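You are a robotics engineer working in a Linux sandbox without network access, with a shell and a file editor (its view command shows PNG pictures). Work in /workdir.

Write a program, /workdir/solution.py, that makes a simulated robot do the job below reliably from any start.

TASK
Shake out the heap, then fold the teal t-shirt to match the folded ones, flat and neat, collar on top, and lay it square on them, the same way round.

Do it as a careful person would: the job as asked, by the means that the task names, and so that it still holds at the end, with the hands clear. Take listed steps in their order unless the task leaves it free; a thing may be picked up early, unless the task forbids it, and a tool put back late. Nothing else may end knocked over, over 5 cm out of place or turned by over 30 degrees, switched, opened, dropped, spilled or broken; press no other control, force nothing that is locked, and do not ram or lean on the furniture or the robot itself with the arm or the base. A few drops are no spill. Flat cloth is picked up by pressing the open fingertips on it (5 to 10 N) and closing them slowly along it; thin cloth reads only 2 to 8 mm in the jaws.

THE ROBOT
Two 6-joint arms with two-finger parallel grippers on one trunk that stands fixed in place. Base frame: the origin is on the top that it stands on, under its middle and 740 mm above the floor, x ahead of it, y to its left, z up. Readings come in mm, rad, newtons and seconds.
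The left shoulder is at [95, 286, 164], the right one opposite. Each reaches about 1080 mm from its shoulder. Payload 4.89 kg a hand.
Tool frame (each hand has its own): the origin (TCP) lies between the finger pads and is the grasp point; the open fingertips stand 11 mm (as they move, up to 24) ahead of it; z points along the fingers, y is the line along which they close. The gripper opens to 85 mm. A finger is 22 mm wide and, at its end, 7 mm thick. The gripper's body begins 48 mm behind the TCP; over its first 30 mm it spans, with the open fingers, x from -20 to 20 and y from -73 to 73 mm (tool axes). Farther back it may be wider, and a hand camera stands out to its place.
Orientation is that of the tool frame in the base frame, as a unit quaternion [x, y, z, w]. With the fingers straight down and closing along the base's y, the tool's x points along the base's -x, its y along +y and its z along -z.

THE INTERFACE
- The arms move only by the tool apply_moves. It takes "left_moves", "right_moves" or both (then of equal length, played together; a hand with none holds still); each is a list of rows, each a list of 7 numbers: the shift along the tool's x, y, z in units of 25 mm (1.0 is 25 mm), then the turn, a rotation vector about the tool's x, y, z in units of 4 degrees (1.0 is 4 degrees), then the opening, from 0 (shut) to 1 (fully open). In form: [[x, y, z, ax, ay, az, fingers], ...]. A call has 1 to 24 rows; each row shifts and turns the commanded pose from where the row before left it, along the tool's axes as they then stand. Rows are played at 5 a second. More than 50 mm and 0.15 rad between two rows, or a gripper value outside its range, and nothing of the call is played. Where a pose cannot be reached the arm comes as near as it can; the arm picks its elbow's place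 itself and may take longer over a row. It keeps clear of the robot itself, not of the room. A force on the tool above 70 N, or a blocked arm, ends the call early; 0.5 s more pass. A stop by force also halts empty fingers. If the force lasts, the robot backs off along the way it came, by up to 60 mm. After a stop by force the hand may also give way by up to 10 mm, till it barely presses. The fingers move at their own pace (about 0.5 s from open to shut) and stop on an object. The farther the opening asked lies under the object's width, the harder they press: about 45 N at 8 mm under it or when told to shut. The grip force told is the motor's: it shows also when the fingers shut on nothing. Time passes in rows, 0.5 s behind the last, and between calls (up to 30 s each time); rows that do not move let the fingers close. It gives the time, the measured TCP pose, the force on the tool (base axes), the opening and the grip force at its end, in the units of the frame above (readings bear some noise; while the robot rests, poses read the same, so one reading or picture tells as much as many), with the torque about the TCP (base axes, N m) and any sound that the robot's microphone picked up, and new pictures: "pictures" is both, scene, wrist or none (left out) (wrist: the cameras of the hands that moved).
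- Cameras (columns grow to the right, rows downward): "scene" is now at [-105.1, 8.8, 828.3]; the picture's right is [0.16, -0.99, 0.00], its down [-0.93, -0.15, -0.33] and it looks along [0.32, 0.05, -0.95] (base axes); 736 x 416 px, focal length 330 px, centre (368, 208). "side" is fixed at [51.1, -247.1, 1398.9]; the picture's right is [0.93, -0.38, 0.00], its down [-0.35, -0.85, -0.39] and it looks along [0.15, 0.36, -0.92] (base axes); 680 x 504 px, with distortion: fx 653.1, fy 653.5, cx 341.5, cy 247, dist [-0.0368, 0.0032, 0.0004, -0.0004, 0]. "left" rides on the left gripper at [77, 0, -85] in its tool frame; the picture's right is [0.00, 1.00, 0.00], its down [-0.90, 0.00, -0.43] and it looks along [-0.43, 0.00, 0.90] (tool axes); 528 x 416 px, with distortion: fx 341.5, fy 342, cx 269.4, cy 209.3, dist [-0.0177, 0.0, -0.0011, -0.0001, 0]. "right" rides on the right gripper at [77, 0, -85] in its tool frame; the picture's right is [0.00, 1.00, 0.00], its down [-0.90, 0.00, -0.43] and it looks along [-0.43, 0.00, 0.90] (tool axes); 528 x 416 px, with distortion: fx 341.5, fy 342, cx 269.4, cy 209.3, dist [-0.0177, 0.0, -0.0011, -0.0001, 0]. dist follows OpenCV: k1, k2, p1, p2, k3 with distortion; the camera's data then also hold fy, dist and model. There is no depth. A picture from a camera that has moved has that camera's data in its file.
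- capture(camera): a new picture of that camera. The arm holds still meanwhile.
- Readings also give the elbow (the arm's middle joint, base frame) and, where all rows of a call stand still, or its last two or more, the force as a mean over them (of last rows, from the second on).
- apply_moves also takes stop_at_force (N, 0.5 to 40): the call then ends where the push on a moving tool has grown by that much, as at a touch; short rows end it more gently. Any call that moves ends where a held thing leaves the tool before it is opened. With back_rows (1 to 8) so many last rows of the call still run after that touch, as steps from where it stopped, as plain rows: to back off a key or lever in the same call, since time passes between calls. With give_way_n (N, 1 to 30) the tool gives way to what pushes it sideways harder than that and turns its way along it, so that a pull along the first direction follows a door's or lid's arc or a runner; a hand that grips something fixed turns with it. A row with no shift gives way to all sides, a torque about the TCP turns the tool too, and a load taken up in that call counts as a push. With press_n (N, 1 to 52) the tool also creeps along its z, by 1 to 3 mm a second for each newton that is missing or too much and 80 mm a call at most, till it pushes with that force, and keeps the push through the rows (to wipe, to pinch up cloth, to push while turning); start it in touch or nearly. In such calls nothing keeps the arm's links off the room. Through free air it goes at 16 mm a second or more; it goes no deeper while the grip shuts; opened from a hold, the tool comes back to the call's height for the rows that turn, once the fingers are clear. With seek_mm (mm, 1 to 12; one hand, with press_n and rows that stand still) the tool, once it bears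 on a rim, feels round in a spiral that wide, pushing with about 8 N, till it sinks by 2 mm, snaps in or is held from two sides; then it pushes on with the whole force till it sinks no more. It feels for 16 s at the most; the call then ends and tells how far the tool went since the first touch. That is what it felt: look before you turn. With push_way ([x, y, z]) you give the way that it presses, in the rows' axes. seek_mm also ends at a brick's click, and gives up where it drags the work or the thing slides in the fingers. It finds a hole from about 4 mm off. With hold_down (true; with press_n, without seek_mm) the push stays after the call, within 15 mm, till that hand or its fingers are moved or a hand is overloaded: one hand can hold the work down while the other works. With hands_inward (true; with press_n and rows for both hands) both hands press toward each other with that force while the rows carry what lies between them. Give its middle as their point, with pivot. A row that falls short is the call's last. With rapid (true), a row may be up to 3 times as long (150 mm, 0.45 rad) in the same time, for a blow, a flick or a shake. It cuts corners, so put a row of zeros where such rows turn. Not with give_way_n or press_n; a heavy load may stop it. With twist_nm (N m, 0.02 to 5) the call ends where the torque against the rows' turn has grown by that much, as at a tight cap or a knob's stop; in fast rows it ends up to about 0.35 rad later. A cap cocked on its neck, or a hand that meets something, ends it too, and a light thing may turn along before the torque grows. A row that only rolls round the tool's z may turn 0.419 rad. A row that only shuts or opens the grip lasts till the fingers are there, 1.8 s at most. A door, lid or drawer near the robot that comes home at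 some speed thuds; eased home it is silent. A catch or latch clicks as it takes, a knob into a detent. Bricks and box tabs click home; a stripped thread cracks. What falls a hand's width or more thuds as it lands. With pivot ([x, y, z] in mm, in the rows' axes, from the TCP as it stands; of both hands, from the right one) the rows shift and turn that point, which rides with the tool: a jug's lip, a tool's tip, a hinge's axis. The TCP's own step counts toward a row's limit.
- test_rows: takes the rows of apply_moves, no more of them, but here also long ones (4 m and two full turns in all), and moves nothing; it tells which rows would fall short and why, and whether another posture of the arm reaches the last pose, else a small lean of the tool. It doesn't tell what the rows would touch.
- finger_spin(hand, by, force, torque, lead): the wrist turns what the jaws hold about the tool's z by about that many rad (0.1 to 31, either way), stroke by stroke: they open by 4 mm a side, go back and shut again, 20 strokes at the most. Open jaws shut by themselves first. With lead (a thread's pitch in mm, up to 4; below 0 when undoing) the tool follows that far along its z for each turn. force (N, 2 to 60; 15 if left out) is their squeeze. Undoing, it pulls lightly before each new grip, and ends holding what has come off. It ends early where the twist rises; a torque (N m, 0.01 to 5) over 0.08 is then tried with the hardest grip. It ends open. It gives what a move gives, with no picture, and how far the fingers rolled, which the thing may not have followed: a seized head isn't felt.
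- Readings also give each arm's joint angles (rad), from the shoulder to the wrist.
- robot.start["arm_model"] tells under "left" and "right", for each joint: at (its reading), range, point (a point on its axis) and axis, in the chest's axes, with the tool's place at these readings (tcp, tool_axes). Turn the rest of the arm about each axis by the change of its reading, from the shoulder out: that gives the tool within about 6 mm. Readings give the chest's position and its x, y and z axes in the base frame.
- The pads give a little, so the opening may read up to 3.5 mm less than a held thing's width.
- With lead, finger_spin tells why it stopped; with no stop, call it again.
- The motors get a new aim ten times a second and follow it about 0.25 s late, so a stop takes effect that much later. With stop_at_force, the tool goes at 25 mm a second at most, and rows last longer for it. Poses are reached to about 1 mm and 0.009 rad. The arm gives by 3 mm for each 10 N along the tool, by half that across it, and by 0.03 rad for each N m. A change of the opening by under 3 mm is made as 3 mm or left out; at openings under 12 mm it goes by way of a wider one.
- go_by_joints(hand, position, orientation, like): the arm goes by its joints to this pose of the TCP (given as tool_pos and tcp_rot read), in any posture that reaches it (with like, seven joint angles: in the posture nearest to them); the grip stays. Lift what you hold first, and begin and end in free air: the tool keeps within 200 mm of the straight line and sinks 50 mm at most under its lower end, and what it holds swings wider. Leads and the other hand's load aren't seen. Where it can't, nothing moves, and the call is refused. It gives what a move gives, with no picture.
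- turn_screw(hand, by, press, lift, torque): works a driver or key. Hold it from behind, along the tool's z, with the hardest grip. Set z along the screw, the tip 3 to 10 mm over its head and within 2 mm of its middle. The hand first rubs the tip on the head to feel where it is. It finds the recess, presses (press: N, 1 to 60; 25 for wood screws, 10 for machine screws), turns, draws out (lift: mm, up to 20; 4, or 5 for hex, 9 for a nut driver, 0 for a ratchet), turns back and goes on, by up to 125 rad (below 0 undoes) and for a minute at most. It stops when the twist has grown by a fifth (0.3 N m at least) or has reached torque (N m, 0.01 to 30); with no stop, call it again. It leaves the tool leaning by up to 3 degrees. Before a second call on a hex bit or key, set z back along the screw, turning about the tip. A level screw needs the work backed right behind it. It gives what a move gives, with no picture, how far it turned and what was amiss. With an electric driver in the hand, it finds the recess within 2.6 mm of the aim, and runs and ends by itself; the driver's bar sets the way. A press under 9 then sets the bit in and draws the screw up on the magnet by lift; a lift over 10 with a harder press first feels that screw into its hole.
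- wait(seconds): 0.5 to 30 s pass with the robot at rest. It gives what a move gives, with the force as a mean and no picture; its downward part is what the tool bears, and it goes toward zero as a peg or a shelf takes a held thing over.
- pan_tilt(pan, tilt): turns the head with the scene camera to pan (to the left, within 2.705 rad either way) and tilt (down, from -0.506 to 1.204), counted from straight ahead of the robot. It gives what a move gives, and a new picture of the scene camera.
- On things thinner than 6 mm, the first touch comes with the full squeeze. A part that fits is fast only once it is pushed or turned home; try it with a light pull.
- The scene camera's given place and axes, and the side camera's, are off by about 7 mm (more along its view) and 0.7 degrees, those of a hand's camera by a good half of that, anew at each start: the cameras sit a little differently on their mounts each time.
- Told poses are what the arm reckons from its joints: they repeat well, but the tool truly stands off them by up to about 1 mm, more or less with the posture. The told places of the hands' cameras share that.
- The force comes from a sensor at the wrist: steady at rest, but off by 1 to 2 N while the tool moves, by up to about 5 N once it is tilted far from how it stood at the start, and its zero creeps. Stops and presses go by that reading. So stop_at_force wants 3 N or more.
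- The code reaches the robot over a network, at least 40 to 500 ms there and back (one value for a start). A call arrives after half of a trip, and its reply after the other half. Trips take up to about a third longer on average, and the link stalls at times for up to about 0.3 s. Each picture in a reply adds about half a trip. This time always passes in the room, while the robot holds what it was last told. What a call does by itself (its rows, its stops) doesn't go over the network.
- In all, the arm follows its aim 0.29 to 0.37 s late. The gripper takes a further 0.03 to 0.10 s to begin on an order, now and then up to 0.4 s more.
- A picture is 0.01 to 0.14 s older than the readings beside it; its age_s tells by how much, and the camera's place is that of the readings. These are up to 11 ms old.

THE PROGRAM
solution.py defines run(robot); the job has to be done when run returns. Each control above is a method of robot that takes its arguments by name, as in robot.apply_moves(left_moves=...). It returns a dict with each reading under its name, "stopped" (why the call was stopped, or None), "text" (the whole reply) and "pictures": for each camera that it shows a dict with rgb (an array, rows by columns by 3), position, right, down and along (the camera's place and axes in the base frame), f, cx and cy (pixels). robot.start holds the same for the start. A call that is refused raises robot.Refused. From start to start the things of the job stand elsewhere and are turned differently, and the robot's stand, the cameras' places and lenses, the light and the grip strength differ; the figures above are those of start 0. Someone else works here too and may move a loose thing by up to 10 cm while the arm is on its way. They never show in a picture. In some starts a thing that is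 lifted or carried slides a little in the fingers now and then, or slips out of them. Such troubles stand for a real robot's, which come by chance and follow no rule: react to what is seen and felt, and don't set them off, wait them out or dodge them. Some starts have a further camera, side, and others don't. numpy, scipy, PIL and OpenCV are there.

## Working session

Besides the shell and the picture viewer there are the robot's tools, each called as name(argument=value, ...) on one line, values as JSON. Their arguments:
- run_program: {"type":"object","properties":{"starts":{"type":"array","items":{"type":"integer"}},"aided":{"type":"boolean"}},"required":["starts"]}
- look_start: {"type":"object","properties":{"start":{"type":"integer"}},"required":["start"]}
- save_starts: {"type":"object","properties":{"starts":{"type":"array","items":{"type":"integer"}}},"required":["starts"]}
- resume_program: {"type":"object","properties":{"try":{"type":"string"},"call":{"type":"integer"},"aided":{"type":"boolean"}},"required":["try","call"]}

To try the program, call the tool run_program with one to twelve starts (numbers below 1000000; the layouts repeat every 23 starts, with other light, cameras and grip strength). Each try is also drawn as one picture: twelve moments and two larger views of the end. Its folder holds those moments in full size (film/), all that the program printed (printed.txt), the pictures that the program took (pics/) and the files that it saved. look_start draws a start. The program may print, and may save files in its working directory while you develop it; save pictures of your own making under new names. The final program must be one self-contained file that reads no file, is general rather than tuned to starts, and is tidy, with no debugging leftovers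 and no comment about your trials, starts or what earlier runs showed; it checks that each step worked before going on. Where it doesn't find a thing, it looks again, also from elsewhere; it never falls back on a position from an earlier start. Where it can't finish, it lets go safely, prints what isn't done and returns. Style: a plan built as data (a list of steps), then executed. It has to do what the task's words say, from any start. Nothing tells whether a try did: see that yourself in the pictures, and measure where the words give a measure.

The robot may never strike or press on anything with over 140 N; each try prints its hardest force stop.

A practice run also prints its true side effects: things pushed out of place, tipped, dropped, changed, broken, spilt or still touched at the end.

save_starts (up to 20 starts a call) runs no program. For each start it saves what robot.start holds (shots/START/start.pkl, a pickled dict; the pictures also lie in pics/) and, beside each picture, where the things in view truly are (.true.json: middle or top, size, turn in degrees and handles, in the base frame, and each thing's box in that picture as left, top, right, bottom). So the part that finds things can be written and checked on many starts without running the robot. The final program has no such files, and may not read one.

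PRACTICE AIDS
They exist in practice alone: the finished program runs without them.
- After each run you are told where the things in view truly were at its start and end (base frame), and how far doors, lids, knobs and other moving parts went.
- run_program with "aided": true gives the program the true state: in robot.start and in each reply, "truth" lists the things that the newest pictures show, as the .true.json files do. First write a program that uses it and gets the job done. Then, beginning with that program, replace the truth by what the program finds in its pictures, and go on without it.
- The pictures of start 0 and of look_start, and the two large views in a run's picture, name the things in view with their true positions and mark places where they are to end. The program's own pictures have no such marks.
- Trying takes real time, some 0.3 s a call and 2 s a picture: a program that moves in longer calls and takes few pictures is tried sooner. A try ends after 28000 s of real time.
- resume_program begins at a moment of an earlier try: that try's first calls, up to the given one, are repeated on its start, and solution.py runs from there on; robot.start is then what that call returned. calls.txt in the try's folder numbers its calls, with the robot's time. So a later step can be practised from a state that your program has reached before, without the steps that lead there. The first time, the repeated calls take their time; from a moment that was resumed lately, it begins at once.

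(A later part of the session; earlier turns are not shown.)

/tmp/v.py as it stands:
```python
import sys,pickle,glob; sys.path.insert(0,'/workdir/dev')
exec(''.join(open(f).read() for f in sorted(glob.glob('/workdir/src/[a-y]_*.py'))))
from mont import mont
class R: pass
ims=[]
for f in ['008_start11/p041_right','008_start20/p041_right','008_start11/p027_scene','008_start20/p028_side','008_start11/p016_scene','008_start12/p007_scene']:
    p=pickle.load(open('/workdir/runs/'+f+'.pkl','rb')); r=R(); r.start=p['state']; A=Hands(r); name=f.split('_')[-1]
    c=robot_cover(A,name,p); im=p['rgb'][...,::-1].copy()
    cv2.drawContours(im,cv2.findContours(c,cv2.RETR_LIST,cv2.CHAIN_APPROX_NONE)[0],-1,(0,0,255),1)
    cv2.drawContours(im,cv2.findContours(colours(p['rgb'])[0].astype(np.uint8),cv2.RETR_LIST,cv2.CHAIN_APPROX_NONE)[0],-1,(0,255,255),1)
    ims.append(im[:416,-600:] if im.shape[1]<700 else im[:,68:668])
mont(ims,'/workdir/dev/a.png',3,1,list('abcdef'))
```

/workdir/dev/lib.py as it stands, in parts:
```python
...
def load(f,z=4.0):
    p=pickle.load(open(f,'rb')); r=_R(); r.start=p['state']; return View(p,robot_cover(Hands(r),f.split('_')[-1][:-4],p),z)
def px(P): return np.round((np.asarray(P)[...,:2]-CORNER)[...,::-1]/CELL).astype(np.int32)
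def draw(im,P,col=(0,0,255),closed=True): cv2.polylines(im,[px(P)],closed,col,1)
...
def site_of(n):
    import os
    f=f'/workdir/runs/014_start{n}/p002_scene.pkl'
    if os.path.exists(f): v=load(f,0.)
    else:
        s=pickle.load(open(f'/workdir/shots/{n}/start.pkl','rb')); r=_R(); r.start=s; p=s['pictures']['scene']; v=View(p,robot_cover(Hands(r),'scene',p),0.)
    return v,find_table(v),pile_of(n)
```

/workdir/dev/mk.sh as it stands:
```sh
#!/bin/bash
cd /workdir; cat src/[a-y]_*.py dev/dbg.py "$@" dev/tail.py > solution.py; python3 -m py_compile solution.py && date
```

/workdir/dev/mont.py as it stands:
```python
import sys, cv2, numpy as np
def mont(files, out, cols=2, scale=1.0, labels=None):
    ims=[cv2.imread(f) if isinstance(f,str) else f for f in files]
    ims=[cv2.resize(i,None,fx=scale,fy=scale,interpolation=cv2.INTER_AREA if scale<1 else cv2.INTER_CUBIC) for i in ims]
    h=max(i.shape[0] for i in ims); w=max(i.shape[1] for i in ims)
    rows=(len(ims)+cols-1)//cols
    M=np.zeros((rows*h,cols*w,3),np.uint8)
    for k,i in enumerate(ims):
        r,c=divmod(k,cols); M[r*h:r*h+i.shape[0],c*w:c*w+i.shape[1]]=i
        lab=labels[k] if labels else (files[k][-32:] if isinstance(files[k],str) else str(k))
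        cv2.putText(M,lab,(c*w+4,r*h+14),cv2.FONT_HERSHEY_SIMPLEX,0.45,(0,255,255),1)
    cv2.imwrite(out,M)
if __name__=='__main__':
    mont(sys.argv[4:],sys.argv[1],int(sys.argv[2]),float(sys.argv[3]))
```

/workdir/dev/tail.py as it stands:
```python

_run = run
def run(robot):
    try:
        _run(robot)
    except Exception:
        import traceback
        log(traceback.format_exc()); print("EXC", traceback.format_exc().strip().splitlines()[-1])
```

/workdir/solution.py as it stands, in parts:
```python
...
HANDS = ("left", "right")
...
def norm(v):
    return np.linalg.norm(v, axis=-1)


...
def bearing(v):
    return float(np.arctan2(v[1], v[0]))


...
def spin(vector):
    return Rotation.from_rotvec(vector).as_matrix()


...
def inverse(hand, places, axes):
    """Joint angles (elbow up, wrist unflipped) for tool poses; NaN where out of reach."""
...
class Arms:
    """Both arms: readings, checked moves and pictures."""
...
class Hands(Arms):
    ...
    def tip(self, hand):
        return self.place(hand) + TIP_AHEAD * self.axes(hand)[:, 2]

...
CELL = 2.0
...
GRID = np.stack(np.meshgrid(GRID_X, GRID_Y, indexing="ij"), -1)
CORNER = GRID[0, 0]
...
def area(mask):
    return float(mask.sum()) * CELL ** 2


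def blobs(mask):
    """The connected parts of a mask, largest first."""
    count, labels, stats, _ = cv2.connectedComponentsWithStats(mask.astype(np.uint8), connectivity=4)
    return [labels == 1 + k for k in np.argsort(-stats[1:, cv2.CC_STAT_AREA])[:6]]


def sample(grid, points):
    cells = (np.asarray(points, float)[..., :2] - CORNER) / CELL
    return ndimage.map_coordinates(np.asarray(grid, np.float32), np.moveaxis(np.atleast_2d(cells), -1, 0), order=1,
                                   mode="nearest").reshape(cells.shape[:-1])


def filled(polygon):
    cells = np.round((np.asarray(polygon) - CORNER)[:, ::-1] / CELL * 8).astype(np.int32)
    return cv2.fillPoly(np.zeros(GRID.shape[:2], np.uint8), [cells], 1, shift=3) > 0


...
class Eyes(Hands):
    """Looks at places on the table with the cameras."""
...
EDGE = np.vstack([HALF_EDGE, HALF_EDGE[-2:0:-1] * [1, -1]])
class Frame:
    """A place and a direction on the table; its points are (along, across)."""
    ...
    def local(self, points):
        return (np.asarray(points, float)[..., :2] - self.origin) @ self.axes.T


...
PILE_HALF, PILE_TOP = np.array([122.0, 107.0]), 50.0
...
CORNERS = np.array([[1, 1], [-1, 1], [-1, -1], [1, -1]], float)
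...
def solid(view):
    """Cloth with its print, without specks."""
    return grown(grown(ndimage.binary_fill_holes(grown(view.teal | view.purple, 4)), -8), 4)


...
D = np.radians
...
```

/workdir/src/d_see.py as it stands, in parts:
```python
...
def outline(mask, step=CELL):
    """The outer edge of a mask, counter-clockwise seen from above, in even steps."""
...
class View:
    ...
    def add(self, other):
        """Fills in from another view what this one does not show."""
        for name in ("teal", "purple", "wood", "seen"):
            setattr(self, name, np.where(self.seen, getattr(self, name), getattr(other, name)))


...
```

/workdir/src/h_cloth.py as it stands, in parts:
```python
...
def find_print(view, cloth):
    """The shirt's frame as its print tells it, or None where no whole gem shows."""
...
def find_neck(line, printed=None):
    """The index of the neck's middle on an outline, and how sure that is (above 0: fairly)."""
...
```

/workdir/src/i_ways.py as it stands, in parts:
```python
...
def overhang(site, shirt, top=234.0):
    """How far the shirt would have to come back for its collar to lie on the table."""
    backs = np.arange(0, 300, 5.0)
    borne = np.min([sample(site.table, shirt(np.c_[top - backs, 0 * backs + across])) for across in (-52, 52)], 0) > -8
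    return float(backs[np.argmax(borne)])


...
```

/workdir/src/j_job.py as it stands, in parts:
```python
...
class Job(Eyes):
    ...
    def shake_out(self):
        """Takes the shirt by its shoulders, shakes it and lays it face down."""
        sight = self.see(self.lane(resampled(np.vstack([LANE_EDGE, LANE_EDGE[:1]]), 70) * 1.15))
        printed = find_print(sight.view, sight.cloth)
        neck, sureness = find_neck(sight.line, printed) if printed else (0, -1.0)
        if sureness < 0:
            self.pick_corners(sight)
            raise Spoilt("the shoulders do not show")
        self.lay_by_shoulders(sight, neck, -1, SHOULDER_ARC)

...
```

```bash
cd /workdir; cat > dev/mock.py <<'E'
"""Stand-in for the robot with painted pictures: checks control flow and that calls are well formed."""
import os, runpy, time
exec(open('/workdir/dev/lib.py').read())
def texture(f):
    v=load(f); m=max(blobs(solid(v)),key=lambda b:area(b&(norm(GRID-[380,-60])<200))); return v.rgb,m
class Mock:
    class Refused(Exception): pass
    def __init__(s, n):
        s.start=pickle.load(open(f'/workdir/shots/{n}/start.pkl','rb')); s.st=dict(s.start); s.eyes=Eyes(s)
        v,table,s.pile=site_of(n); s.bg=np.where((table>0)[...,None],np.uint8([170,125,80]),np.uint8([130,125,125]))
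        m=solid(v)&~filled(s.pile(CORNERS*(PILE_HALF+45)))&(table>0); s.cloth=[(blobs(m)[0],(50,125,125))]
        s.D=texture('/workdir/runs/012_start14/p025_right.pkl'); s.sides=set(); s.cam=dict(s.start['pictures']['scene']); s.cpu=time.process_time()
    def out(s,**k): return {**s.st,'pictures':{},'stopped':None,**k}
    def stack(s):
        f=sys._getframe(); d={}
        while f: d[f.f_code.co_name]=f.f_locals; f=f.f_back
        return d
    def released(s):
        d=s.stack(); job=d['run']['job']; T=(50,125,125)
        if 'lay_open' in d:
            P=job.lane.local(GRID)+[370,-60]; s.cloth=[(sample(s.D[1],P)>.5,np.dstack([sample(s.D[0][...,k],P) for k in range(3)]).astype(np.uint8))]
        elif 'lay_by_shoulders' in d: s.F=Frame(job.bed.origin+[4,-6],job.bed.angle+.03); s.sides=set(); s.cloth=[(filled(s.F(EDGE)),T)]
        elif 'fold_side' in d:
            s.sides.add(d['fold_side']['side']); E=EDGE.copy(); E[:,1]=np.clip(E[:,1],-107 if -1 in s.sides else -999,107 if 1 in s.sides else 999); s.cloth=[(filled(s.F(E)),T)]
        elif 'fold_half' in d: s.cloth=[(filled(s.F(CORNERS*[117,107]+[117-overhang(job.site,s.F),0])),T)]
        elif 'stack' in d and 'job' not in d['stack'] and 'self' in d['stack']: s.cloth=[]
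    def apply_moves(s,**k):
        lim=3 if k.get('rapid') else 1; opened=False
        for h in HANDS:
            rows=k.get(h+'_moves')
            if not rows: continue
            assert len(rows)<=24
            p=np.array(s.st[h+'_tool_pos'],float); R=Rotation.from_quat(s.st[h+'_tcp_rot']).as_matrix()
            for r in rows:
                r=np.array(r); assert norm(r[:3])*25<=50*lim and np.radians(norm(r[3:6])*4)<=0.15*lim and 0<=r[6]<=1, r
                p=p+R@r[:3]*25*(0.3 if 'stop_at_force' in k else 1); R=R@spin(np.radians(r[3:6]*4))
            q=inverse(h,p,R)[0]; opened|=s.st[h+'_width']<10 and rows[-1][6]>0
            s.st.update({h+'_tool_pos':p.tolist(),h+'_tcp_rot':Rotation.from_matrix(R).as_quat().tolist(),h+'_joint angles':np.insert(q,2,0).tolist(),h+'_width':max(4.5,85*rows[-1][6])})
            n=len(rows)
        s.st['clock']+=0.7+0.2*n
        if opened: s.released()
        return s.out()
    def render(s,cam):
        d=s.stack()
        if 'take_far_tip' in d:
            L=d['take_far_tip']; F=Frame(L['landing'],bearing(L['toward'])); s.cloth=[(filled(F([[-20,10],[40,-70],[230,0],[60,70]])),(50,125,125))]
        top=s.bg.copy()
        for m,c in s.cloth: top[m]=c[m] if np.ndim(c)==3 else c
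        pile=np.zeros_like(top); pile[filled(s.pile(CORNERS*PILE_HALF))]=(50,125,125); pile[filled(s.pile(GEM*[-1,1]+[35,0]))]=(120,70,170)
        h,w=cam['rgb'].shape[:2]; u,v=np.meshgrid(np.arange(w),np.arange(h)); cam={**cam,'dist':[0.]*5,'fy':cam['f']}
        ray=np.asarray(cam['along'])+((u-cam['cx'])/cam['f'])[...,None]*cam['right']+((v-cam['cy'])/cam['f'])[...,None]*cam['down']
        def at_z(im,z):
            P=cam['position']+ray*((z-cam['position'][2])/np.minimum(ray[...,2],-1e-3))[...,None]; c=((P[...,:2]-CORNER)/CELL).astype(np.float32)
            return cv2.remap(im,c[...,1],c[...,0],cv2.INTER_NEAREST)
        a,b=at_z(top,4),at_z(pile,45); cam['rgb']=np.where(b.any(-1,keepdims=True),b,a); return cam
    def capture(s,camera):
        m=s.eyes.mounts[camera]; p=np.array(s.st[camera+'_tool_pos']); R=Rotation.from_quat(s.st[camera+'_tcp_rot']).as_matrix()
        return s.out(pictures={camera:s.render({**m,'position':p+R@m['position'],**{k:R@m[k] for k in ('right','down','along')}})})
    def pan_tilt(s,pan,tilt):
        s.st['clock']+=1.4; a=np.array([np.cos(pan)*np.cos(tilt),np.sin(pan)*np.cos(tilt),-np.sin(tilt)]); r=np.array([np.sin(pan),-np.cos(pan),0])
        return s.out(pictures={'scene':s.render({**s.cam,'position':np.array(s.cam['position']),'along':a,'right':r,'down':np.cross(a,r)})})
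    def wait(s,seconds): s.st['clock']+=seconds; return s.out()
if __name__=='__main__':
  for n in map(int,sys.argv[1:]):
    d=f'/tmp/mock/m_start{n}'; os.system(f'rm -rf {d}'); os.makedirs(d); os.chdir(d); t=time.process_time(); M=Mock(n)
    runpy.run_path('/workdir/solution.py')['run'](M)
    print('==',n,'clock %.0f cpu %.0f'%(M.st['clock'],time.process_time()-t),flush=True)
E
cat > dev/dbg.py <<'E'

import time as _time, pickle as _pickle, os as _os, re as _re, sys as _sys
_T0 = _time.time(); _LOG = open("log.txt", "w"); _N = [0]
START = int(_re.findall(r"start(\d+)", _os.getcwd() + "start11")[0])
def log(*a):
    print(*[np.round(x, 1).tolist() if isinstance(x, np.ndarray) else round(x, 2) if isinstance(x, float) else x for x in a], file=_LOG, flush=True)
_print = print
def print(*a): log("!!", *a); _print(*a)
_call = Arms.call
def _fr(f): return None if f is None else (*f.origin.tolist(), f.angle)
def _logged(self, control, **arguments):
    r = _call(self, control, **arguments); _N[0] += 1
    f = _sys._getframe(1); names = []
    while f and f.f_code.co_name != "run":
        if f.f_code.co_name not in ("send", "play", "<module>", "picture", "<dictcomp>", "<listcomp>", "<lambda>", "go", "view", "wrapped"): names.append(f.f_code.co_name)
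        f = f.f_back
    s = f"#{_N[0]} t={r['clock']:.1f} real={_time.time()-_T0:.0f} cpu={_time.process_time():.0f} {arguments.get('camera','')} {'<'.join(names)}"
    if control != "capture":
        for h in HANDS:
            if h + "_moves" in arguments or control == "wait":
                s += f" | {h[0]} {np.round(self.tip(h)).astype(int).tolist()} F{r[h+'_ft_force']} w{r[h+'_width']}"
    if r["stopped"]: s += " STOP " + r["stopped"][:90]
    log(s)
    for c, p in (r.get("pictures") or {}).items():
        site = getattr(self, "site", None)
        _pickle.dump(dict(p, names=names, frames={k: _fr(getattr(self, k, None)) for k in ("lane", "bed", "shirt")}, pile=site and _fr(site.pile),
                          state={k: v for k, v in r.items() if k not in ("pictures", "text")}), open(f"p{_N[0]:03d}_{c}.pkl", "wb"))
    t = truth(r)
    if t and r.get("pictures"): log("     truth", t["own_corners"], "neck", t["neck"], "open", t["lies_open"], "top", t["top_z"])
    return r
Arms.call = _logged
def truth(r, name="teal t-shirt"):
    T = r.get("truth") or []
    for t in (T if isinstance(T, list) else T["things"]):
        if t["name"] == name: return t
E
echo 'TIME_LIMIT = 260.0' > dev/v.py; dev/mk.sh dev/v.py; export OMP_NUM_THREADS=1; python3 dev/mock.py 11; cut -c1-170 /tmp/mock/m_start11/log.txt | tail -120
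```

```text
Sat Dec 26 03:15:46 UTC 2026Traceback (most recent call last):
  File "/workdir/solution.py", line 1490, in run
    _run(robot)
    ~~~~^^^^^^^
  File "/workdir/solution.py", line 1437, in run
    step.action(job)
    ~~~~~~~~~~~^^^^^
  File "/workdir/solution.py", line 1196, in survey
    self.travel(ASIDE, opening=dict.fromkeys(HANDS, 1.0))
    ~~~~~~~~~~~^^^^^^^^^^^^^^^^^^^^^^^^^^^^^^^^^^^^^^^^^^
  File "/workdir/solution.py", line 350, in travel
    self.play(tracks, speed=speed, **options)
    ~~~~~~~~~^^^^^^^^^^^^^^^^^^^^^^^^^^^^^^^^
  File "/workdir/solution.py", line 283, in play
    stopped = self.send(rows, **options)
  File "/workdir/solution.py", line 291, in send
    self.call("apply_moves", **{hand + "_moves": np.asarray(rows[hand], float)[chunk].tolist() for hand in rows},
    ~~~~~~~~~^^^^^^^^^^^^^^^^^^^^^^^^^^^^^^^^^^^^^^^^^^^^^^^^^^^^^^^^^^^^^^^^^^^^^^^^^^^^^^^^^^^^^^^^^^^^^^^^^^^^
              **options)
              ^^^^^^^^^^
  File "/workdir/solution.py", line 1472, in _logged
    log(s)
    ~~~^^^
  File "/workdir/solution.py", line 1455, in log
    print(*[np.round(x, 1).tolist() if isinstance(x, np.ndarray) else round(x, 2) if isinstance(x, float) else x for x in a], file=_LOG, flush=True)
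    ~~~~~^^^^^^^^^^^^^^^^^^^^^^^^^^^^^^^^^^^^^^^^^^^^^^^^^^^^^^^^^^^^^^^^^^^^^^^^^^^^^^^^^^^^^^^^^^^^^^^^^^^^^^^^^^^^^^^^^^^^^^^^^^^^^^^^^^^^^^^^^^^
TypeError: print() got an unexpected keyword argument 'file'

During handling of the above exception, another exception occurred:

Traceback (most recent call last):
  File "/workdir/dev/mock.py", line 66, in <module>
    runpy.run_path('/workdir/solution.py')['run'](M)
    ~~~~~~~~~~~~~~~~~~~~~~~~~~~~~~~~~~~~~~~~~~~~~^^^
  File "/workdir/solution.py", line 1493, in run
    log(traceback.format_exc()); print("EXC", traceback.format_exc().strip().splitlines()[-1])
    ~~~^^^^^^^^^^^^^^^^^^^^^^^^
  File "/workdir/solution.py", line 1455, in log
    print(*[np.round(x, 1).tolist() if isinstance(x, np.ndarray) else round(x, 2) if isinstance(x, float) else x for x in a], file=_LOG, flush=True)
    ~~~~~^^^^^^^^^^^^^^^^^^^^^^^^^^^^^^^^^^^^^^^^^^^^^^^^^^^^^^^^^^^^^^^^^^^^^^^^^^^^^^^^^^^^^^^^^^^^^^^^^^^^^^^^^^^^^^^^^^^^^^^^^^^^^^^^^^^^^^^^^^^
TypeError: print() got an unexpected keyword argument 'file'
```

```bash
cd /workdir; sed -i 's/^    print(\*\[np.round/    _print(*[np.round/' dev/dbg.py; dev/mk.sh dev/v.py; export OMP_NUM_THREADS=1; python3 dev/mock.py 11; cut -c1-170 /tmp/mock/m_start11/log.txt | tail -120
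```

```text
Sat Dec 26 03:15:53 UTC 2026
EXC KeyError: "local variable ''job'' is not defined"
== 11 clock 28 cpu 11
#1 t=2.5 real=0 cpu=1  travel<survey | l [230, 770, 308] F[0.0, 0.0, 0.0] w85.0 | r [230, -770, 308] F[0.0, 0.0, 0.0] w85.0
#2 t=3.9 real=0 cpu=1  head_view<survey
#3 t=6.0 real=0 cpu=1  travel<look<measure_pile<survey | l [415, 394, 435] F[0.0, 0.0, 0.0] w85.0 | r [500, -470, 278] F[0.0, 0.0, 0.0] w85.0
#4 t=6.0 real=0 cpu=1 left look<measure_pile<survey
#5 t=7.9 real=10 cpu=11  travel<grab_heap<take_hold | l [230, 770, 308] F[0.0, 0.0, 0.0] w85.0 | r [230, -770, 308] F[0.0, 0.0, 0.0] w85.0
#6 t=9.3 real=10 cpu=11  head_view<grab_heap<take_hold
#7 t=12.2 real=10 cpu=11  travel<approach<grab_heap<take_hold | l [256, 2, 78] F[0.0, 0.0, 0.0] w38.0 | r [230, -770, 308] F[0.0, 0.0, 0.0] w85.0
#8 t=13.1 real=10 cpu=11  approach<grab_heap<take_hold | l [256, 2, 38] F[0.0, 0.0, 0.0] w38.0
#9 t=14.0 real=10 cpu=11  grip<grab_heap<take_hold | l [256, 2, 38] F[0.0, 0.0, 0.0] w4.5
#10 t=15.3 real=10 cpu=11  take_hold | l [256, 2, 200] F[0.0, 0.0, 0.0] w4.5
#11 t=17.6 real=10 cpu=11  take_far_tip<find_corners | l [283, -124, 590] F[0.0, 0.0, 0.0] w4.5
#12 t=20.3 real=10 cpu=11  take_far_tip<find_corners | l [354, 100, 235] F[0.0, 0.0, 0.0] w4.5
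#13 t=23.0 real=10 cpu=11  travel<look<take_far_tip<find_corners | r [307, -73, 375] F[0.0, 0.0, 0.0] w85.0
#14 t=23.0 real=11 cpu=11 right look<take_far_tip<find_corners
#15 t=24.7 real=11 cpu=11  travel<approach<pinch<take_far_tip<find_corners | r [295, -59, 46] F[0.0, 0.0, 0.0] w42.0
#16 t=25.6 real=11 cpu=11  approach<pinch<take_far_tip<find_corners | r [295, -59, 6] F[0.0, 0.0, 0.0] w42.0
#17 t=26.9 real=11 cpu=11  pinch<take_far_tip<find_corners | r [295, -59, 6] F[0.0, 0.0, 0.0] w4.5
Traceback (most recent call last):
  File "/workdir/solution.py", line 1490, in run
    _run(robot)
    ~~~~^^^^^^^
  File "/workdir/solution.py", line 1437, in run
    step.action(job)
    ~~~~~~~~~~~^^^^^
  File "/workdir/solution.py", line 1271, in find_corners
    self.grip({self.holder: 1.0})
    ~~~~~~~~~^^^^^^^^^^^^^^^^^^^^
  File "/workdir/solution.py", line 313, in grip
    return self.send({hand: [[0] * 6 + [opening]] * rows for hand, opening in openings.items()}, **options)
           ~~~~~~~~~^^^^^^^^^^^^^^^^^^^^^^^^^^^^^^^^^^^^^^^^^^^^^^^^^^^^^^^^^^^^^^^^^^^^^^^^^^^^^^^^^^^^^^^
  File "/workdir/solution.py", line 291, in send
    self.call("apply_moves", **{hand + "_moves": np.asarray(rows[hand], float)[chunk].tolist() for hand in rows},
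    ~~~~~~~~~^^^^^^^^^^^^^^^^^^^^^^^^^^^^^^^^^^^^^^^^^^^^^^^^^^^^^^^^^^^^^^^^^^^^^^^^^^^^^^^^^^^^^^^^^^^^^^^^^^^^
  File "/workdir/solution.py", line 1461, in _logged
    r = _call(self, control, **arguments); _N[0] += 1
  File "/workdir/solution.py", line 249, in call
    self.now = {**self.now, **getattr(self.robot, control)(**arguments)}
                              ~~~~~~~~~~~~~~~~~~~~~~~~~~~~^^^^^^^^^^^^^
  File "/workdir/dev/mock.py", line 41, in apply_moves
    if opened: s.released()
               ~~~~~~~~~~^^
  File "/workdir/dev/mock.py", line 19, in released
    d=s.stack(); job=d['run']['job']; T=(50,125,125)
                     ~~~~~~~~^^^^^^^
KeyError: "local variable ''job'' is not defined"

!! EXC KeyError: "local variable ''job'' is not defined"
```

```bash
cd /workdir; sed -i "s/def stack(s)/def frames(s)/; s/s\.stack()/s.frames()/g; s/d\[f.f_code.co_name\]=f.f_locals;/d.setdefault(f.f_code.co_name,f.f_locals);/; s/elif 'stack' in d and .*: s.cloth=\[\]/elif 'stack' in d: s.cloth=[]/" dev/mock.py; export OMP_NUM_THREADS=1; python3 dev/mock.py 11; cut -c1-170 /tmp/mock/m_start11/log.txt | tail -n +18 | sed 's/F\[0.0, 0.0, 0.0\]//g'
```

```text
shake it out and lay it face down: the shoulders do not show
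shake it out and lay it face down: the shoulders do not show
shake it out and lay it face down: the shoulders do not show
shake it out and lay it face down: the shoulders do not show
== 11 clock 249 cpu 17
#18 t=27.8 real=11 cpu=11  grip<find_corners | l [354, 100, 235]  w85.0
#19 t=29.1 real=11 cpu=11  find_corners | r [295, -59, 130]  w4.5
#20 t=31.6 real=11 cpu=11  travel<find_corners | l [230, 770, 308]  w85.0
#21 t=34.9 real=11 cpu=11  take_far_tip<find_corners | r [283, 124, 590]  w4.5
#22 t=37.8 real=11 cpu=11  take_far_tip<find_corners | r [384, -195, 235]  w4.5
#23 t=40.3 real=11 cpu=11  travel<look<take_far_tip<find_corners | l [341, 105, 286]  w85.0
#24 t=40.3 real=11 cpu=11 left look<take_far_tip<find_corners
#25 t=41.6 real=11 cpu=11  travel<approach<pinch<take_far_tip<find_corners | l [311, 66, 46]  w42.0
#26 t=42.5 real=11 cpu=11  approach<pinch<take_far_tip<find_corners | l [311, 66, 6]  w42.0
#27 t=43.8 real=11 cpu=11  pinch<take_far_tip<find_corners | l [311, 66, 6]  w4.5
#28 t=45.1 real=11 cpu=11  find_corners | l [311, 66, 130]  w4.5
#29 t=46.8 real=11 cpu=12  lay_open | l [292, 190, 390]  w4.5 | r [292, -190, 390]  w4.5
#30 t=50.1 real=11 cpu=12  put<lay_open | l [482, 215, 14]  w4.5 | r [482, -215, 14]  w4.5
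#31 t=51.0 real=11 cpu=12  grip<put<lay_open | l [482, 215, 14]  w34.0 | r [482, -215, 14]  w34.0
#32 t=52.1 real=11 cpu=12  put<lay_open | l [507, 215, 79]  w34.0 | r [507, -215, 79]  w34.0
#33 t=53.8 real=11 cpu=12  travel<look<see<shake_out | l [350, 45, 390]  w85.0 | r [500, -470, 278]  w85.0
#34 t=53.8 real=11 cpu=12 left look<see<shake_out
!! shake it out and lay it face down: the shoulders do not show
#35 t=55.5 real=11 cpu=12  travel<approach<pinch<take_hold | l [474, 211, 46]  w42.0 | r [230, -770, 308]  w85.0
#36 t=56.4 real=11 cpu=12  approach<pinch<take_hold | l [474, 211, 6]  w42.0
#37 t=57.7 real=11 cpu=12  pinch<take_hold | l [474, 211, 6]  w4.5
#38 t=59.0 real=11 cpu=12  take_hold | l [474, 211, 200]  w4.5
#39 t=61.7 real=11 cpu=12  take_far_tip<find_corners | l [283, -123, 590]  w4.5
#40 t=64.6 real=11 cpu=12  take_far_tip<find_corners | l [384, 195, 235]  w4.5
#41 t=68.1 real=11 cpu=12  travel<look<take_far_tip<find_corners | r [274, -55, 307]  w85.0
#42 t=68.1 real=11 cpu=12 right look<take_far_tip<find_corners
#43 t=69.4 real=11 cpu=12  travel<approach<pinch<take_far_tip<find_corners | r [295, -59, 46]  w42.0
#44 t=70.3 real=11 cpu=12  approach<pinch<take_far_tip<find_corners | r [295, -59, 6]  w42.0
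#45 t=71.6 real=11 cpu=12  pinch<take_far_tip<find_corners | r [295, -59, 6]  w4.5
#46 t=72.9 real=11 cpu=12  find_corners | r [295, -59, 130]  w4.5
#47 t=74.6 real=12 cpu=12  lay_open | l [292, 190, 390]  w4.5 | r [292, -190, 390]  w4.5
#48 t=77.9 real=12 cpu=12  put<lay_open | l [482, 215, 14]  w4.5 | r [482, -215, 14]  w4.5
#49 t=78.8 real=12 cpu=12  grip<put<lay_open | l [482, 215, 14]  w34.0 | r [482, -215, 14]  w34.0
#50 t=79.9 real=12 cpu=12  put<lay_open | l [507, 215, 79]  w34.0 | r [507, -215, 79]  w34.0
#51 t=82.8 real=12 cpu=12  travel<look<see<shake_out | l [336, 26, 431]  w85.0 | r [500, -470, 278]  w85.0
#52 t=82.8 real=12 cpu=12 left look<see<shake_out
!! shake it out and lay it face down: the shoulders do not show
#53 t=85.5 real=12 cpu=13  travel<approach<pinch<take_hold | l [230, 770, 308]  w85.0 | r [483, -209, 46]  w42.0
#54 t=86.4 real=12 cpu=13  approach<pinch<take_hold | r [483, -209, 6]  w42.0
#55 t=87.7 real=12 cpu=13  pinch<take_hold | r [483, -209, 6]  w4.5
#56 t=89.0 real=12 cpu=13  take_hold | r [483, -209, 200]  w4.5
#57 t=91.7 real=12 cpu=13  take_far_tip<find_corners | r [283, 123, 590]  w4.5
#58 t=94.6 real=12 cpu=13  take_far_tip<find_corners | r [384, -195, 235]  w4.5
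#59 t=97.3 real=12 cpu=13  travel<look<take_far_tip<find_corners | l [314, 79, 325]  w85.0
#60 t=97.3 real=12 cpu=13 left look<take_far_tip<find_corners
#61 t=98.6 real=12 cpu=13  travel<approach<pinch<take_far_tip<find_corners | l [311, 66, 46]  w42.0
#62 t=99.5 real=12 cpu=13  approach<pinch<take_far_tip<find_corners | l [311, 66, 6]  w42.0
#63 t=100.8 real=12 cpu=13  pinch<take_far_tip<find_corners | l [311, 66, 6]  w4.5
#64 t=102.1 real=12 cpu=13  find_corners | l [311, 66, 130]  w4.5
#65 t=103.8 real=12 cpu=13  lay_open | l [292, 190, 390]  w4.5 | r [292, -190, 390]  w4.5
#66 t=107.1 real=12 cpu=13  put<lay_open | l [482, 215, 14]  w4.5 | r [482, -215, 14]  w4.5
#67 t=108.0 real=12 cpu=13  grip<put<lay_open | l [482, 215, 14]  w34.0 | r [482, -215, 14]  w34.0
#68 t=109.1 real=12 cpu=13  put<lay_open | l [507, 215, 79]  w34.0 | r [507, -215, 79]  w34.0
#69 t=111.8 real=12 cpu=13  travel<look<see<shake_out | l [500, 470, 278]  w85.0 | r [296, -12, 446]  w85.0
#70 t=111.8 real=12 cpu=13 right look<see<shake_out
!! shake it out and lay it face down: the shoulders do not show
#71 t=114.7 real=13 cpu=13  travel<approach<pinch<take_hold | l [230, 770, 308]  w85.0 | r [482, -209, 46]  w42.0
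#72 t=115.6 real=13 cpu=13  approach<pinch<take_hold | r [482, -209, 6]  w42.0
#73 t=116.9 real=13 cpu=13  pinch<take_hold | r [482, -209, 6]  w4.5
#74 t=118.2 real=13 cpu=13  take_hold | r [482, -209, 200]  w4.5
#75 t=120.9 real=13 cpu=13  take_far_tip<find_corners | r [283, 123, 590]  w4.5
#76 t=123.8 real=13 cpu=13  take_far_tip<find_corners | r [384, -195, 235]  w4.5
#77 t=126.5 real=13 cpu=13  travel<look<take_far_tip<find_corners | l [349, 53, 437]  w85.0
#78 t=126.5 real=13 cpu=13 left look<take_far_tip<find_corners
#79 t=128.2 real=13 cpu=13  travel<approach<pinch<take_far_tip<find_corners | l [311, 66, 46]  w42.0
#80 t=129.1 real=13 cpu=13  approach<pinch<take_far_tip<find_corners | l [311, 66, 6]  w42.0
#81 t=130.4 real=13 cpu=13  pinch<take_far_tip<find_corners | l [311, 66, 6]  w4.5
#82 t=131.7 real=13 cpu=13  find_corners | l [311, 66, 130]  w4.5
#83 t=133.4 real=13 cpu=14  lay_open | l [292, 190, 390]  w4.5 | r [292, -190, 390]  w4.5
#84 t=136.7 real=13 cpu=14  put<lay_open | l [482, 215, 14]  w4.5 | r [482, -215, 14]  w4.5
#85 t=137.6 real=13 cpu=14  grip<put<lay_open | l [482, 215, 14]  w34.0 | r [482, -215, 14]  w34.0
#86 t=138.7 real=13 cpu=14  put<lay_open | l [507, 215, 79]  w34.0 | r [507, -215, 79]  w34.0
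#87 t=140.6 real=13 cpu=14  travel<look<see<shake_out | l [500, 470, 278]  w85.0 | r [381, 11, 395]  w85.0
#88 t=140.6 real=13 cpu=14 right look<see<shake_out
!! shake it out and lay it face down: the shoulders do not show
#89 t=142.3 real=13 cpu=14  travel<approach<pinch<take_hold | l [230, 770, 308]  w85.0 | r [482, -209, 46]  w42.0
#90 t=143.2 real=13 cpu=14  approach<pinch<take_hold | r [482, -209, 6]  w42.0
#91 t=144.5 real=13 cpu=14  pinch<take_hold | r [482, -209, 6]  w4.5
#92 t=145.8 real=13 cpu=14  take_hold | r [482, -209, 200]  w4.5
#93 t=148.5 real=13 cpu=14  take_far_tip<find_corners | r [283, 124, 590]  w4.5
#94 t=151.4 real=13 cpu=14  take_far_tip<find_corners | r [384, -195, 235]  w4.5
#95 t=153.9 real=13 cpu=14  travel<look<take_far_tip<find_corners | l [343, 106, 356]  w85.0
#96 t=153.9 real=13 cpu=14 left look<take_far_tip<find_corners
#97 t=155.4 real=13 cpu=14  travel<approach<pinch<take_far_tip<find_corners | l [311, 66, 46]  w42.0
#98 t=156.3 real=13 cpu=14  approach<pinch<take_far_tip<find_corners | l [311, 66, 6]  w42.0
#99 t=157.6 real=13 cpu=14  pinch<take_far_tip<find_corners | l [311, 66, 6]  w4.5
#100 t=158.9 real=13 cpu=14  find_corners | l [311, 66, 130]  w4.5
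#101 t=160.6 real=14 cpu=14  lay_open | l [292, 190, 390]  w4.5 | r [292, -190, 390]  w4.5
#102 t=163.9 real=14 cpu=14  put<lay_open | l [482, 215, 14]  w4.5 | r [482, -215, 14]  w4.5
#103 t=164.8 real=14 cpu=14  grip<put<lay_open | l [482, 215, 14]  w34.0 | r [482, -215, 14]  w34.0
#104 t=165.9 real=14 cpu=14  put<lay_open | l [507, 215, 79]  w34.0 | r [507, -215, 79]  w34.0
#105 t=168.0 real=14 cpu=14  travel<look<see<shake_out | l [362, -48, 440]  w85.0 | r [500, -470, 278]  w85.0
#106 t=168.0 real=14 cpu=14 left look<see<shake_out
#107 t=169.9 real=14 cpu=15  travel<approach<pinch<lay_by_shoulders<shake_out | l [185, -6, 46]  w42.0 | r [380, -174, 46]  w42.0
#108 t=170.8 real=14 cpu=15  approach<pinch<lay_by_shoulders<shake_out | l [185, -6, 6]  w42.0 | r [380, -174, 6]  w42.0
#109 t=172.1 real=14 cpu=15  pinch<lay_by_shoulders<shake_out | l [185, -6, 6]  w4.5 | r [380, -174, 6]  w4.5
#110 t=175.4 real=14 cpu=15  lay_by_shoulders<shake_out | l [281, 94, 510]  w4.5 | r [259, -154, 510]  w4.5
#111 t=178.3 real=14 cpu=15  shake<lay_by_shoulders<shake_out | l [281, 94, 510]  w4.5 | r [259, -154, 510]  w4.5
#112 t=180.0 real=14 cpu=15  shift<lay_by_shoulders<shake_out | l [282, 105, 510]  w4.5 | r [258, -165, 510]  w4.5
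#113 t=184.3 real=14 cpu=15  put<lay_by_shoulders<shake_out | l [561, 123, 14]  w4.5 | r [538, -141, 14]  w4.5
#114 t=185.2 real=14 cpu=15  grip<put<lay_by_shoulders<shake_out | l [561, 123, 14]  w34.0 | r [538, -141, 14]  w34.0
#115 t=186.3 real=14 cpu=15  put<lay_by_shoulders<shake_out | l [586, 121, 79]  w34.0 | r [563, -143, 79]  w34.0
#116 t=189.0 real=14 cpu=15  travel<look<see<see_shirt<check_flat | l [365, 18, 522]  w85.0 | r [500, -470, 278]  w85.0
#117 t=189.0 real=14 cpu=15 left look<see<see_shirt<check_flat
#118 t=192.1 real=15 cpu=15  travel<approach<pinch<fold_side | l [463, -252, 46]  w42.0 | r [130, -139, 46]  w42.0
#119 t=193.0 real=15 cpu=15  approach<pinch<fold_side | l [463, -252, 6]  w42.0 | r [130, -139, 6]  w42.0
#120 t=194.3 real=15 cpu=15  pinch<fold_side | l [463, -252, 6]  w4.5 | r [130, -139, 6]  w4.5
#121 t=197.8 real=15 cpu=15  put<fold_side | l [480, 27, 16]  w4.5 | r [135, -46, 16]  w4.5
#122 t=198.7 real=15 cpu=15  grip<put<fold_side | l [480, 27, 16]  w34.0 | r [135, -46, 16]  w34.0
#123 t=199.8 real=15 cpu=15  put<fold_side | l [481, 52, 81]  w34.0 | r [137, -21, 81]  w34.0
#124 t=201.7 real=15 cpu=15  travel<look<see<see_shirt<fold_side | l [500, 470, 278]  w85.0 | r [312, 14, 454]  w85.0
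#125 t=201.7 real=15 cpu=15 right look<see<see_shirt<fold_side
#126 t=203.4 real=15 cpu=16  travel<approach<pinch<fold_side | l [491, 241, 46]  w42.0 | r [149, 170, 46]  w42.0
#127 t=204.3 real=15 cpu=16  approach<pinch<fold_side | l [491, 241, 6]  w42.0 | r [149, 170, 6]  w42.0
#128 t=205.6 real=15 cpu=16  pinch<fold_side | l [491, 241, 6]  w4.5 | r [149, 170, 6]  w4.5
#129 t=208.9 real=15 cpu=16  put<fold_side | l [475, -34, 16]  w4.5 | r [144, 76, 16]  w4.5
#130 t=209.8 real=15 cpu=16  grip<put<fold_side | l [475, -34, 16]  w34.0 | r [144, 76, 16]  w34.0
#131 t=210.9 real=15 cpu=16  put<fold_side | l [473, -59, 81]  w34.0 | r [142, 51, 81]  w34.0
#132 t=213.2 real=15 cpu=16  travel<look<see<see_shirt<fold_side | l [500, 470, 278]  w85.0 | r [307, 20, 460]  w85.0
#133 t=213.2 real=15 cpu=16 right look<see<see_shirt<fold_side
#134 t=216.3 real=16 cpu=16  travel<approach<pinch<fold_half | l [142, 100, 46]  w42.0 | r [132, -72, 46]  w42.0
#135 t=217.2 real=16 cpu=16  approach<pinch<fold_half | l [142, 100, 6]  w42.0 | r [132, -72, 6]  w42.0
#136 t=218.5 real=16 cpu=16  pinch<fold_half | l [142, 100, 6]  w4.5 | r [132, -72, 6]  w4.5
#137 t=222.8 real=16 cpu=16  put<fold_half | l [567, 76, 26]  w4.5 | r [557, -96, 26]  w4.5
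#138 t=223.7 real=16 cpu=16  grip<put<fold_half | l [567, 76, 26]  w34.0 | r [557, -96, 26]  w34.0
#139 t=224.8 real=16 cpu=16  put<fold_half | l [592, 74, 91]  w34.0 | r [582, -98, 91]  w34.0
#140 t=227.1 real=16 cpu=16  travel<look<measure_pile<stack | l [352, 422, 388]  w85.0 | r [500, -470, 278]  w85.0
#141 t=227.1 real=16 cpu=16 left look<measure_pile<stack
#142 t=229.2 real=16 cpu=17  travel<look<see<see_shirt<stack | l [500, 470, 278]  w85.0 | r [517, -31, 354]  w85.0
#143 t=229.2 real=16 cpu=17 right look<see<see_shirt<stack
#144 t=231.5 real=17 cpu=17  travel<approach<pinch<stack | l [377, 81, 62]  w38.0 | r [368, -78, 62]  w38.0
#145 t=232.4 real=17 cpu=17  approach<pinch<stack | l [377, 81, 22]  w38.0 | r [368, -78, 22]  w38.0
#146 t=233.7 real=17 cpu=17  pinch<stack | l [377, 81, 22]  w4.5 | r [368, -78, 22]  w4.5
#147 t=238.8 real=17 cpu=17  stack | l [248, 456, 335]  w4.5 | r [270, 298, 335]  w4.5
#148 t=242.7 real=17 cpu=17  put<stack | l [491, 490, 68]  w4.5 | r [512, 331, 68]  w4.5
#149 t=243.6 real=17 cpu=17  grip<put<stack | l [491, 490, 68]  w34.0 | r [512, 331, 68]  w34.0
#150 t=244.7 real=17 cpu=17  put<stack | l [515, 493, 133]  w34.0 | r [537, 334, 133]  w34.0
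#151 t=247.6 real=17 cpu=17  travel<look<check_stack | l [414, 387, 431]  w85.0 | r [500, -470, 278]  w85.0
#152 t=247.6 real=17 cpu=17 left look<check_stack
#153 t=248.7 real=17 cpu=17  travel<clear | l [500, 470, 278]  w85.0 | r [500, -470, 278]  w85.0
```

```bash
cd /workdir; cat > dev/v2.py <<'E'
# usage: v2.py cols scale filter rundirs... : wrist views laid flat, with frames, outline and neck
exec(open('/workdir/dev/lib.py').read())
import os,re
cols,scale,flt=int(sys.argv[1]),float(sys.argv[2]),sys.argv[3]; ims=[];labs=[]; HALF=int(os.environ.get('HALF',300)); ROW=os.environ.get('ROW')
def fr(t): return None if t is None else Frame(t[:2],t[2])
for pat in sys.argv[4:]:
  for d in sorted(glob.glob(pat if pat[0]=='/' else '/workdir/runs/'+pat),key=lambda d:(d.split('start')[0],int(d.split('start')[1]))):
    n0=len(ims)
    for f in sorted(glob.glob(d+'/p[0-9]*.pkl')):
        p=pickle.load(open(f,'rb')); name='<'.join(p['names'])
        if not re.search(flt,name): continue
        F={k:fr(v) for k,v in p['frames'].items()}; pile=fr(p['pile']); step=p['names'][-1]
        onpile='measure_pile' in name or 'check_stack' in name
        z=65. if 'check_stack' in name else 45. if onpile else 14. if step=='stack' else 4.
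        v=load(f,z); im=v.rgb[...,::-1].copy(); lab=''
        C=pile if onpile else F['lane'] if step in('shake_out','find_corners','take_hold') else F['shirt']
        if C is None: C=Frame((330,0),0)
        if step=='shake_out':
            m=blobs(solid(v)&~filled(pile(CORNERS*(PILE_HALF+20))))[0]; L=outline(m); pr=find_print(v,m); i,s=find_neck(L,pr); lab=f'{"P" if pr else "-"}{s:.1f}'
            draw(im,L,(0,255,0)); cv2.circle(im,tuple(px(L[i]).tolist()),3,(0,0,255),-1)
            if pr: draw(im,pr([[234,52],[234,-52],[89,0]]),(255,255,255))
        elif onpile and pile: draw(im,pile(CORNERS*PILE_HALF),(0,255,255))
        elif step=='check_flat': draw(im,C(EDGE),(0,255,255))
        elif step in('fold_side','fold_half','stack','tidy'): draw(im,C(CORNERS*[234,107]),(0,255,255))
        T=p['state'].get('truth') or []
        for t in (T if isinstance(T,list) else T['things']):
            if t['name']=='teal t-shirt':
                for j,P in enumerate(t['own_corners']+[t['neck']]): cv2.drawMarker(im,tuple(px(P).tolist()),[(0,0,255),(0,0,255),(0,255,255),(0,255,255),(255,0,255)][j],cv2.MARKER_CROSS,7,1)
                lab+=f" z{t['top_z']:.0f}"
        a=np.arange(HALF,-HALF,-2/scale); P=C(np.stack(np.meshgrid(a,a,indexing='ij'),-1)); c=((P-CORNER)/CELL).astype(np.float32)
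        ims.append(cv2.remap(im,c[...,1],c[...,0],cv2.INTER_LINEAR)); labs.append(d.split('start')[1]+' #'+os.path.basename(f)[1:4].lstrip('0')+' '+step[:9]+' '+lab)
    if ROW:
        del ims[n0+cols:]; del labs[n0+cols:]
        while len(ims)<n0+cols: ims.append(np.zeros((9,9,3),np.uint8)); labs.append('')
mont(ims,'/workdir/dev/a.png',cols,1,labs)
E
OMP_NUM_THREADS=1 python3 dev/v2.py 5 1.2 'shake_out' '/tmp/mock/m_start11'; cat dev/t2.py
```

```text
exec(open('/workdir/dev/lib.py').read())
def truth_of(f):
    T=pickle.load(open(f,'rb'))['state'].get('truth') or []
    return [t for t in (T if isinstance(T,list) else T['things']) if t['name']=='teal t-shirt'][0]
fs=[]
for run in ('008','009','010','011','012'):
    for d in sorted(glob.glob(f'/workdir/runs/{run}_*')):
        fs+=sorted(glob.glob(d+'/p[0-9]*_left.pkl')+glob.glob(d+'/p[0-9]*_right.pkl'))[:2]
for f in fs:
    try: t=truth_of(f)
    except Exception: continue
    v=load(f); c=np.array(t['centre'][:2]); n=int(f.split('start')[1].split('/')[0]); G=pile_of(n)
    m=solid(v)&~filled(G(CORNERS*(PILE_HALF+35)))
    if not m.any(): continue
    m=blobs(m)[0]; L=outline(m); U=find_print(v,m)
    N=np.array(t['neck'][:2]); d=norm(L-N); i,s=find_neck(L,U); i2,s2=find_neck(L)
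    print(f[14:-4].ljust(24),'| (edge %3.0f) err %4.0f sure %5.2f | blind %4.0f %5.2f'%(d.min(),d[i],s,d[i2],s2), None if U is None else np.round(U.local(N)))
```

View /workdir/dev/a.png

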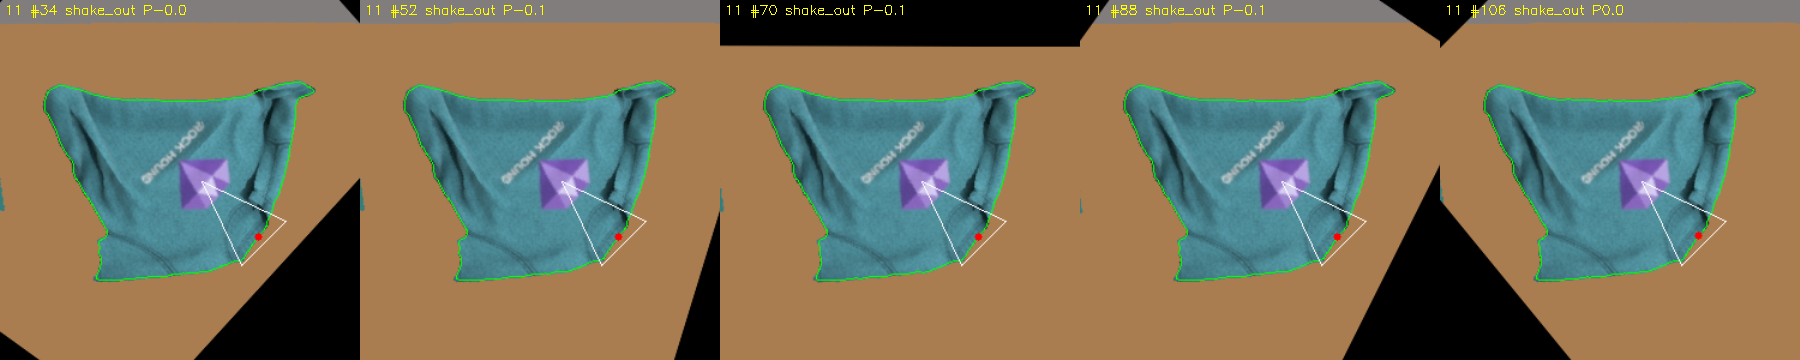

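```bash
cd /workdir; sed -i 's/if sureness < 0:/if sureness < -0.5:/' src/j_job.py; dev/mk.sh dev/v.py; export OMP_NUM_THREADS=1; (timeout 560 python3 dev/mock.py 0 15 17 6 18 > /tmp/o1.txt 2>&1 &  timeout 560 python3 dev/mock.py 2 19 10 1 22 > /tmp/o2.txt 2>&1; wait); cat /tmp/o1.txt /tmp/o2.txt
```

```text
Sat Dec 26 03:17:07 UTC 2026
== 0 clock 142 cpu 20
lay it half open: the arms have no room to carry the cloth there
lay it half open: the arms have no room to carry the cloth there
lay it half open: the arms have no room to carry the cloth there
lay it half open: the arms have no room to carry the cloth there
lay it half open: the arms have no room to carry the cloth there
Not done: lay it half open; shake it out and lay it face down; check that it lies flat; fold the right side in; fold the left side in; fold it in half; lay it on the pile; check it on the pile
== 15 clock 269 cpu 24
find two corners: the arms have no room to carry the cloth there
find two corners: the arms have no room to carry the cloth there
find two corners: the arms have no room to carry the cloth there
find two corners: the arms have no room to carry the cloth there
find two corners: the arms have no room to carry the cloth there
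find two corners: the arms have no room to carry the cloth there
find two corners: the arms have no room to carry the cloth there
find two corners: the arms have no room to carry the cloth there
find two corners: the arms have no room to carry the cloth there
find two corners: the arms have no room to carry the cloth there
find two corners: the arms have no room to carry the cloth there
find two corners: the arms have no room to carry the cloth there
find two corners: the arms have no room to carry the cloth there
find two corners: the arms have no room to carry the cloth there
find two corners: the arms have no room to carry the cloth there
find two corners: the arms have no room to carry the cloth there
find two corners: the arms have no room to carry the cloth there
find two corners: the arms have no room to carry the cloth there
Not done: take hold of the shirt; find two corners; lay it half open; shake it out and lay it face down; check that it lies flat; fold the right side in; fold the left side in; fold it in half; lay it on the pile; check it on the pile
== 17 clock 265 cpu 48
lay it on the pile: the arms have no room to take the cloth there
lay it on the pile: the arms have no room to take the cloth there
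lay it on the pile: the arms have no room to take the cloth there
lay it on the pile: the arms have no room to take the cloth there
lay it on the pile: the arms have no room to take the cloth there
lay it on the pile: the arms have no room to take the cloth there
Not done: lay it half open; shake it out and lay it face down; check that it lies flat; fold the right side in; fold the left side in; fold it in half; lay it on the pile; check it on the pile
== 6 clock 287 cpu 43
== 18 clock 140 cpu 17
== 2 clock 141 cpu 20
== 19 clock 141 cpu 28
shake it out and lay it face down: the shoulders cannot be taken
shake it out and lay it face down: the shoulders cannot be taken
shake it out and lay it face down: the shoulders cannot be taken
shake it out and lay it face down: the shoulders cannot be taken
Not done: shake it out and lay it face down; check that it lies flat; fold the right side in; fold the left side in; fold it in half; lay it on the pile; check it on the pile
== 10 clock 264 cpu 17
== 1 clock 145 cpu 22
lay it on the pile: the arms have no room to take the cloth there
lay it on the pile: the arms have no room to take the cloth there
lay it on the pile: the arms have no room to take the cloth there
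lay it on the pile: the arms have no room to take the cloth there
lay it on the pile: the arms have no room to take the cloth there
lay it on the pile: the arms have no room to take the cloth there
Not done: find two corners; lay it half open; shake it out and lay it face down; check that it lies flat; fold the right side in; fold the left side in; fold it in half; lay it on the pile; check it on the pile
== 22 clock 268 cpu 51
```

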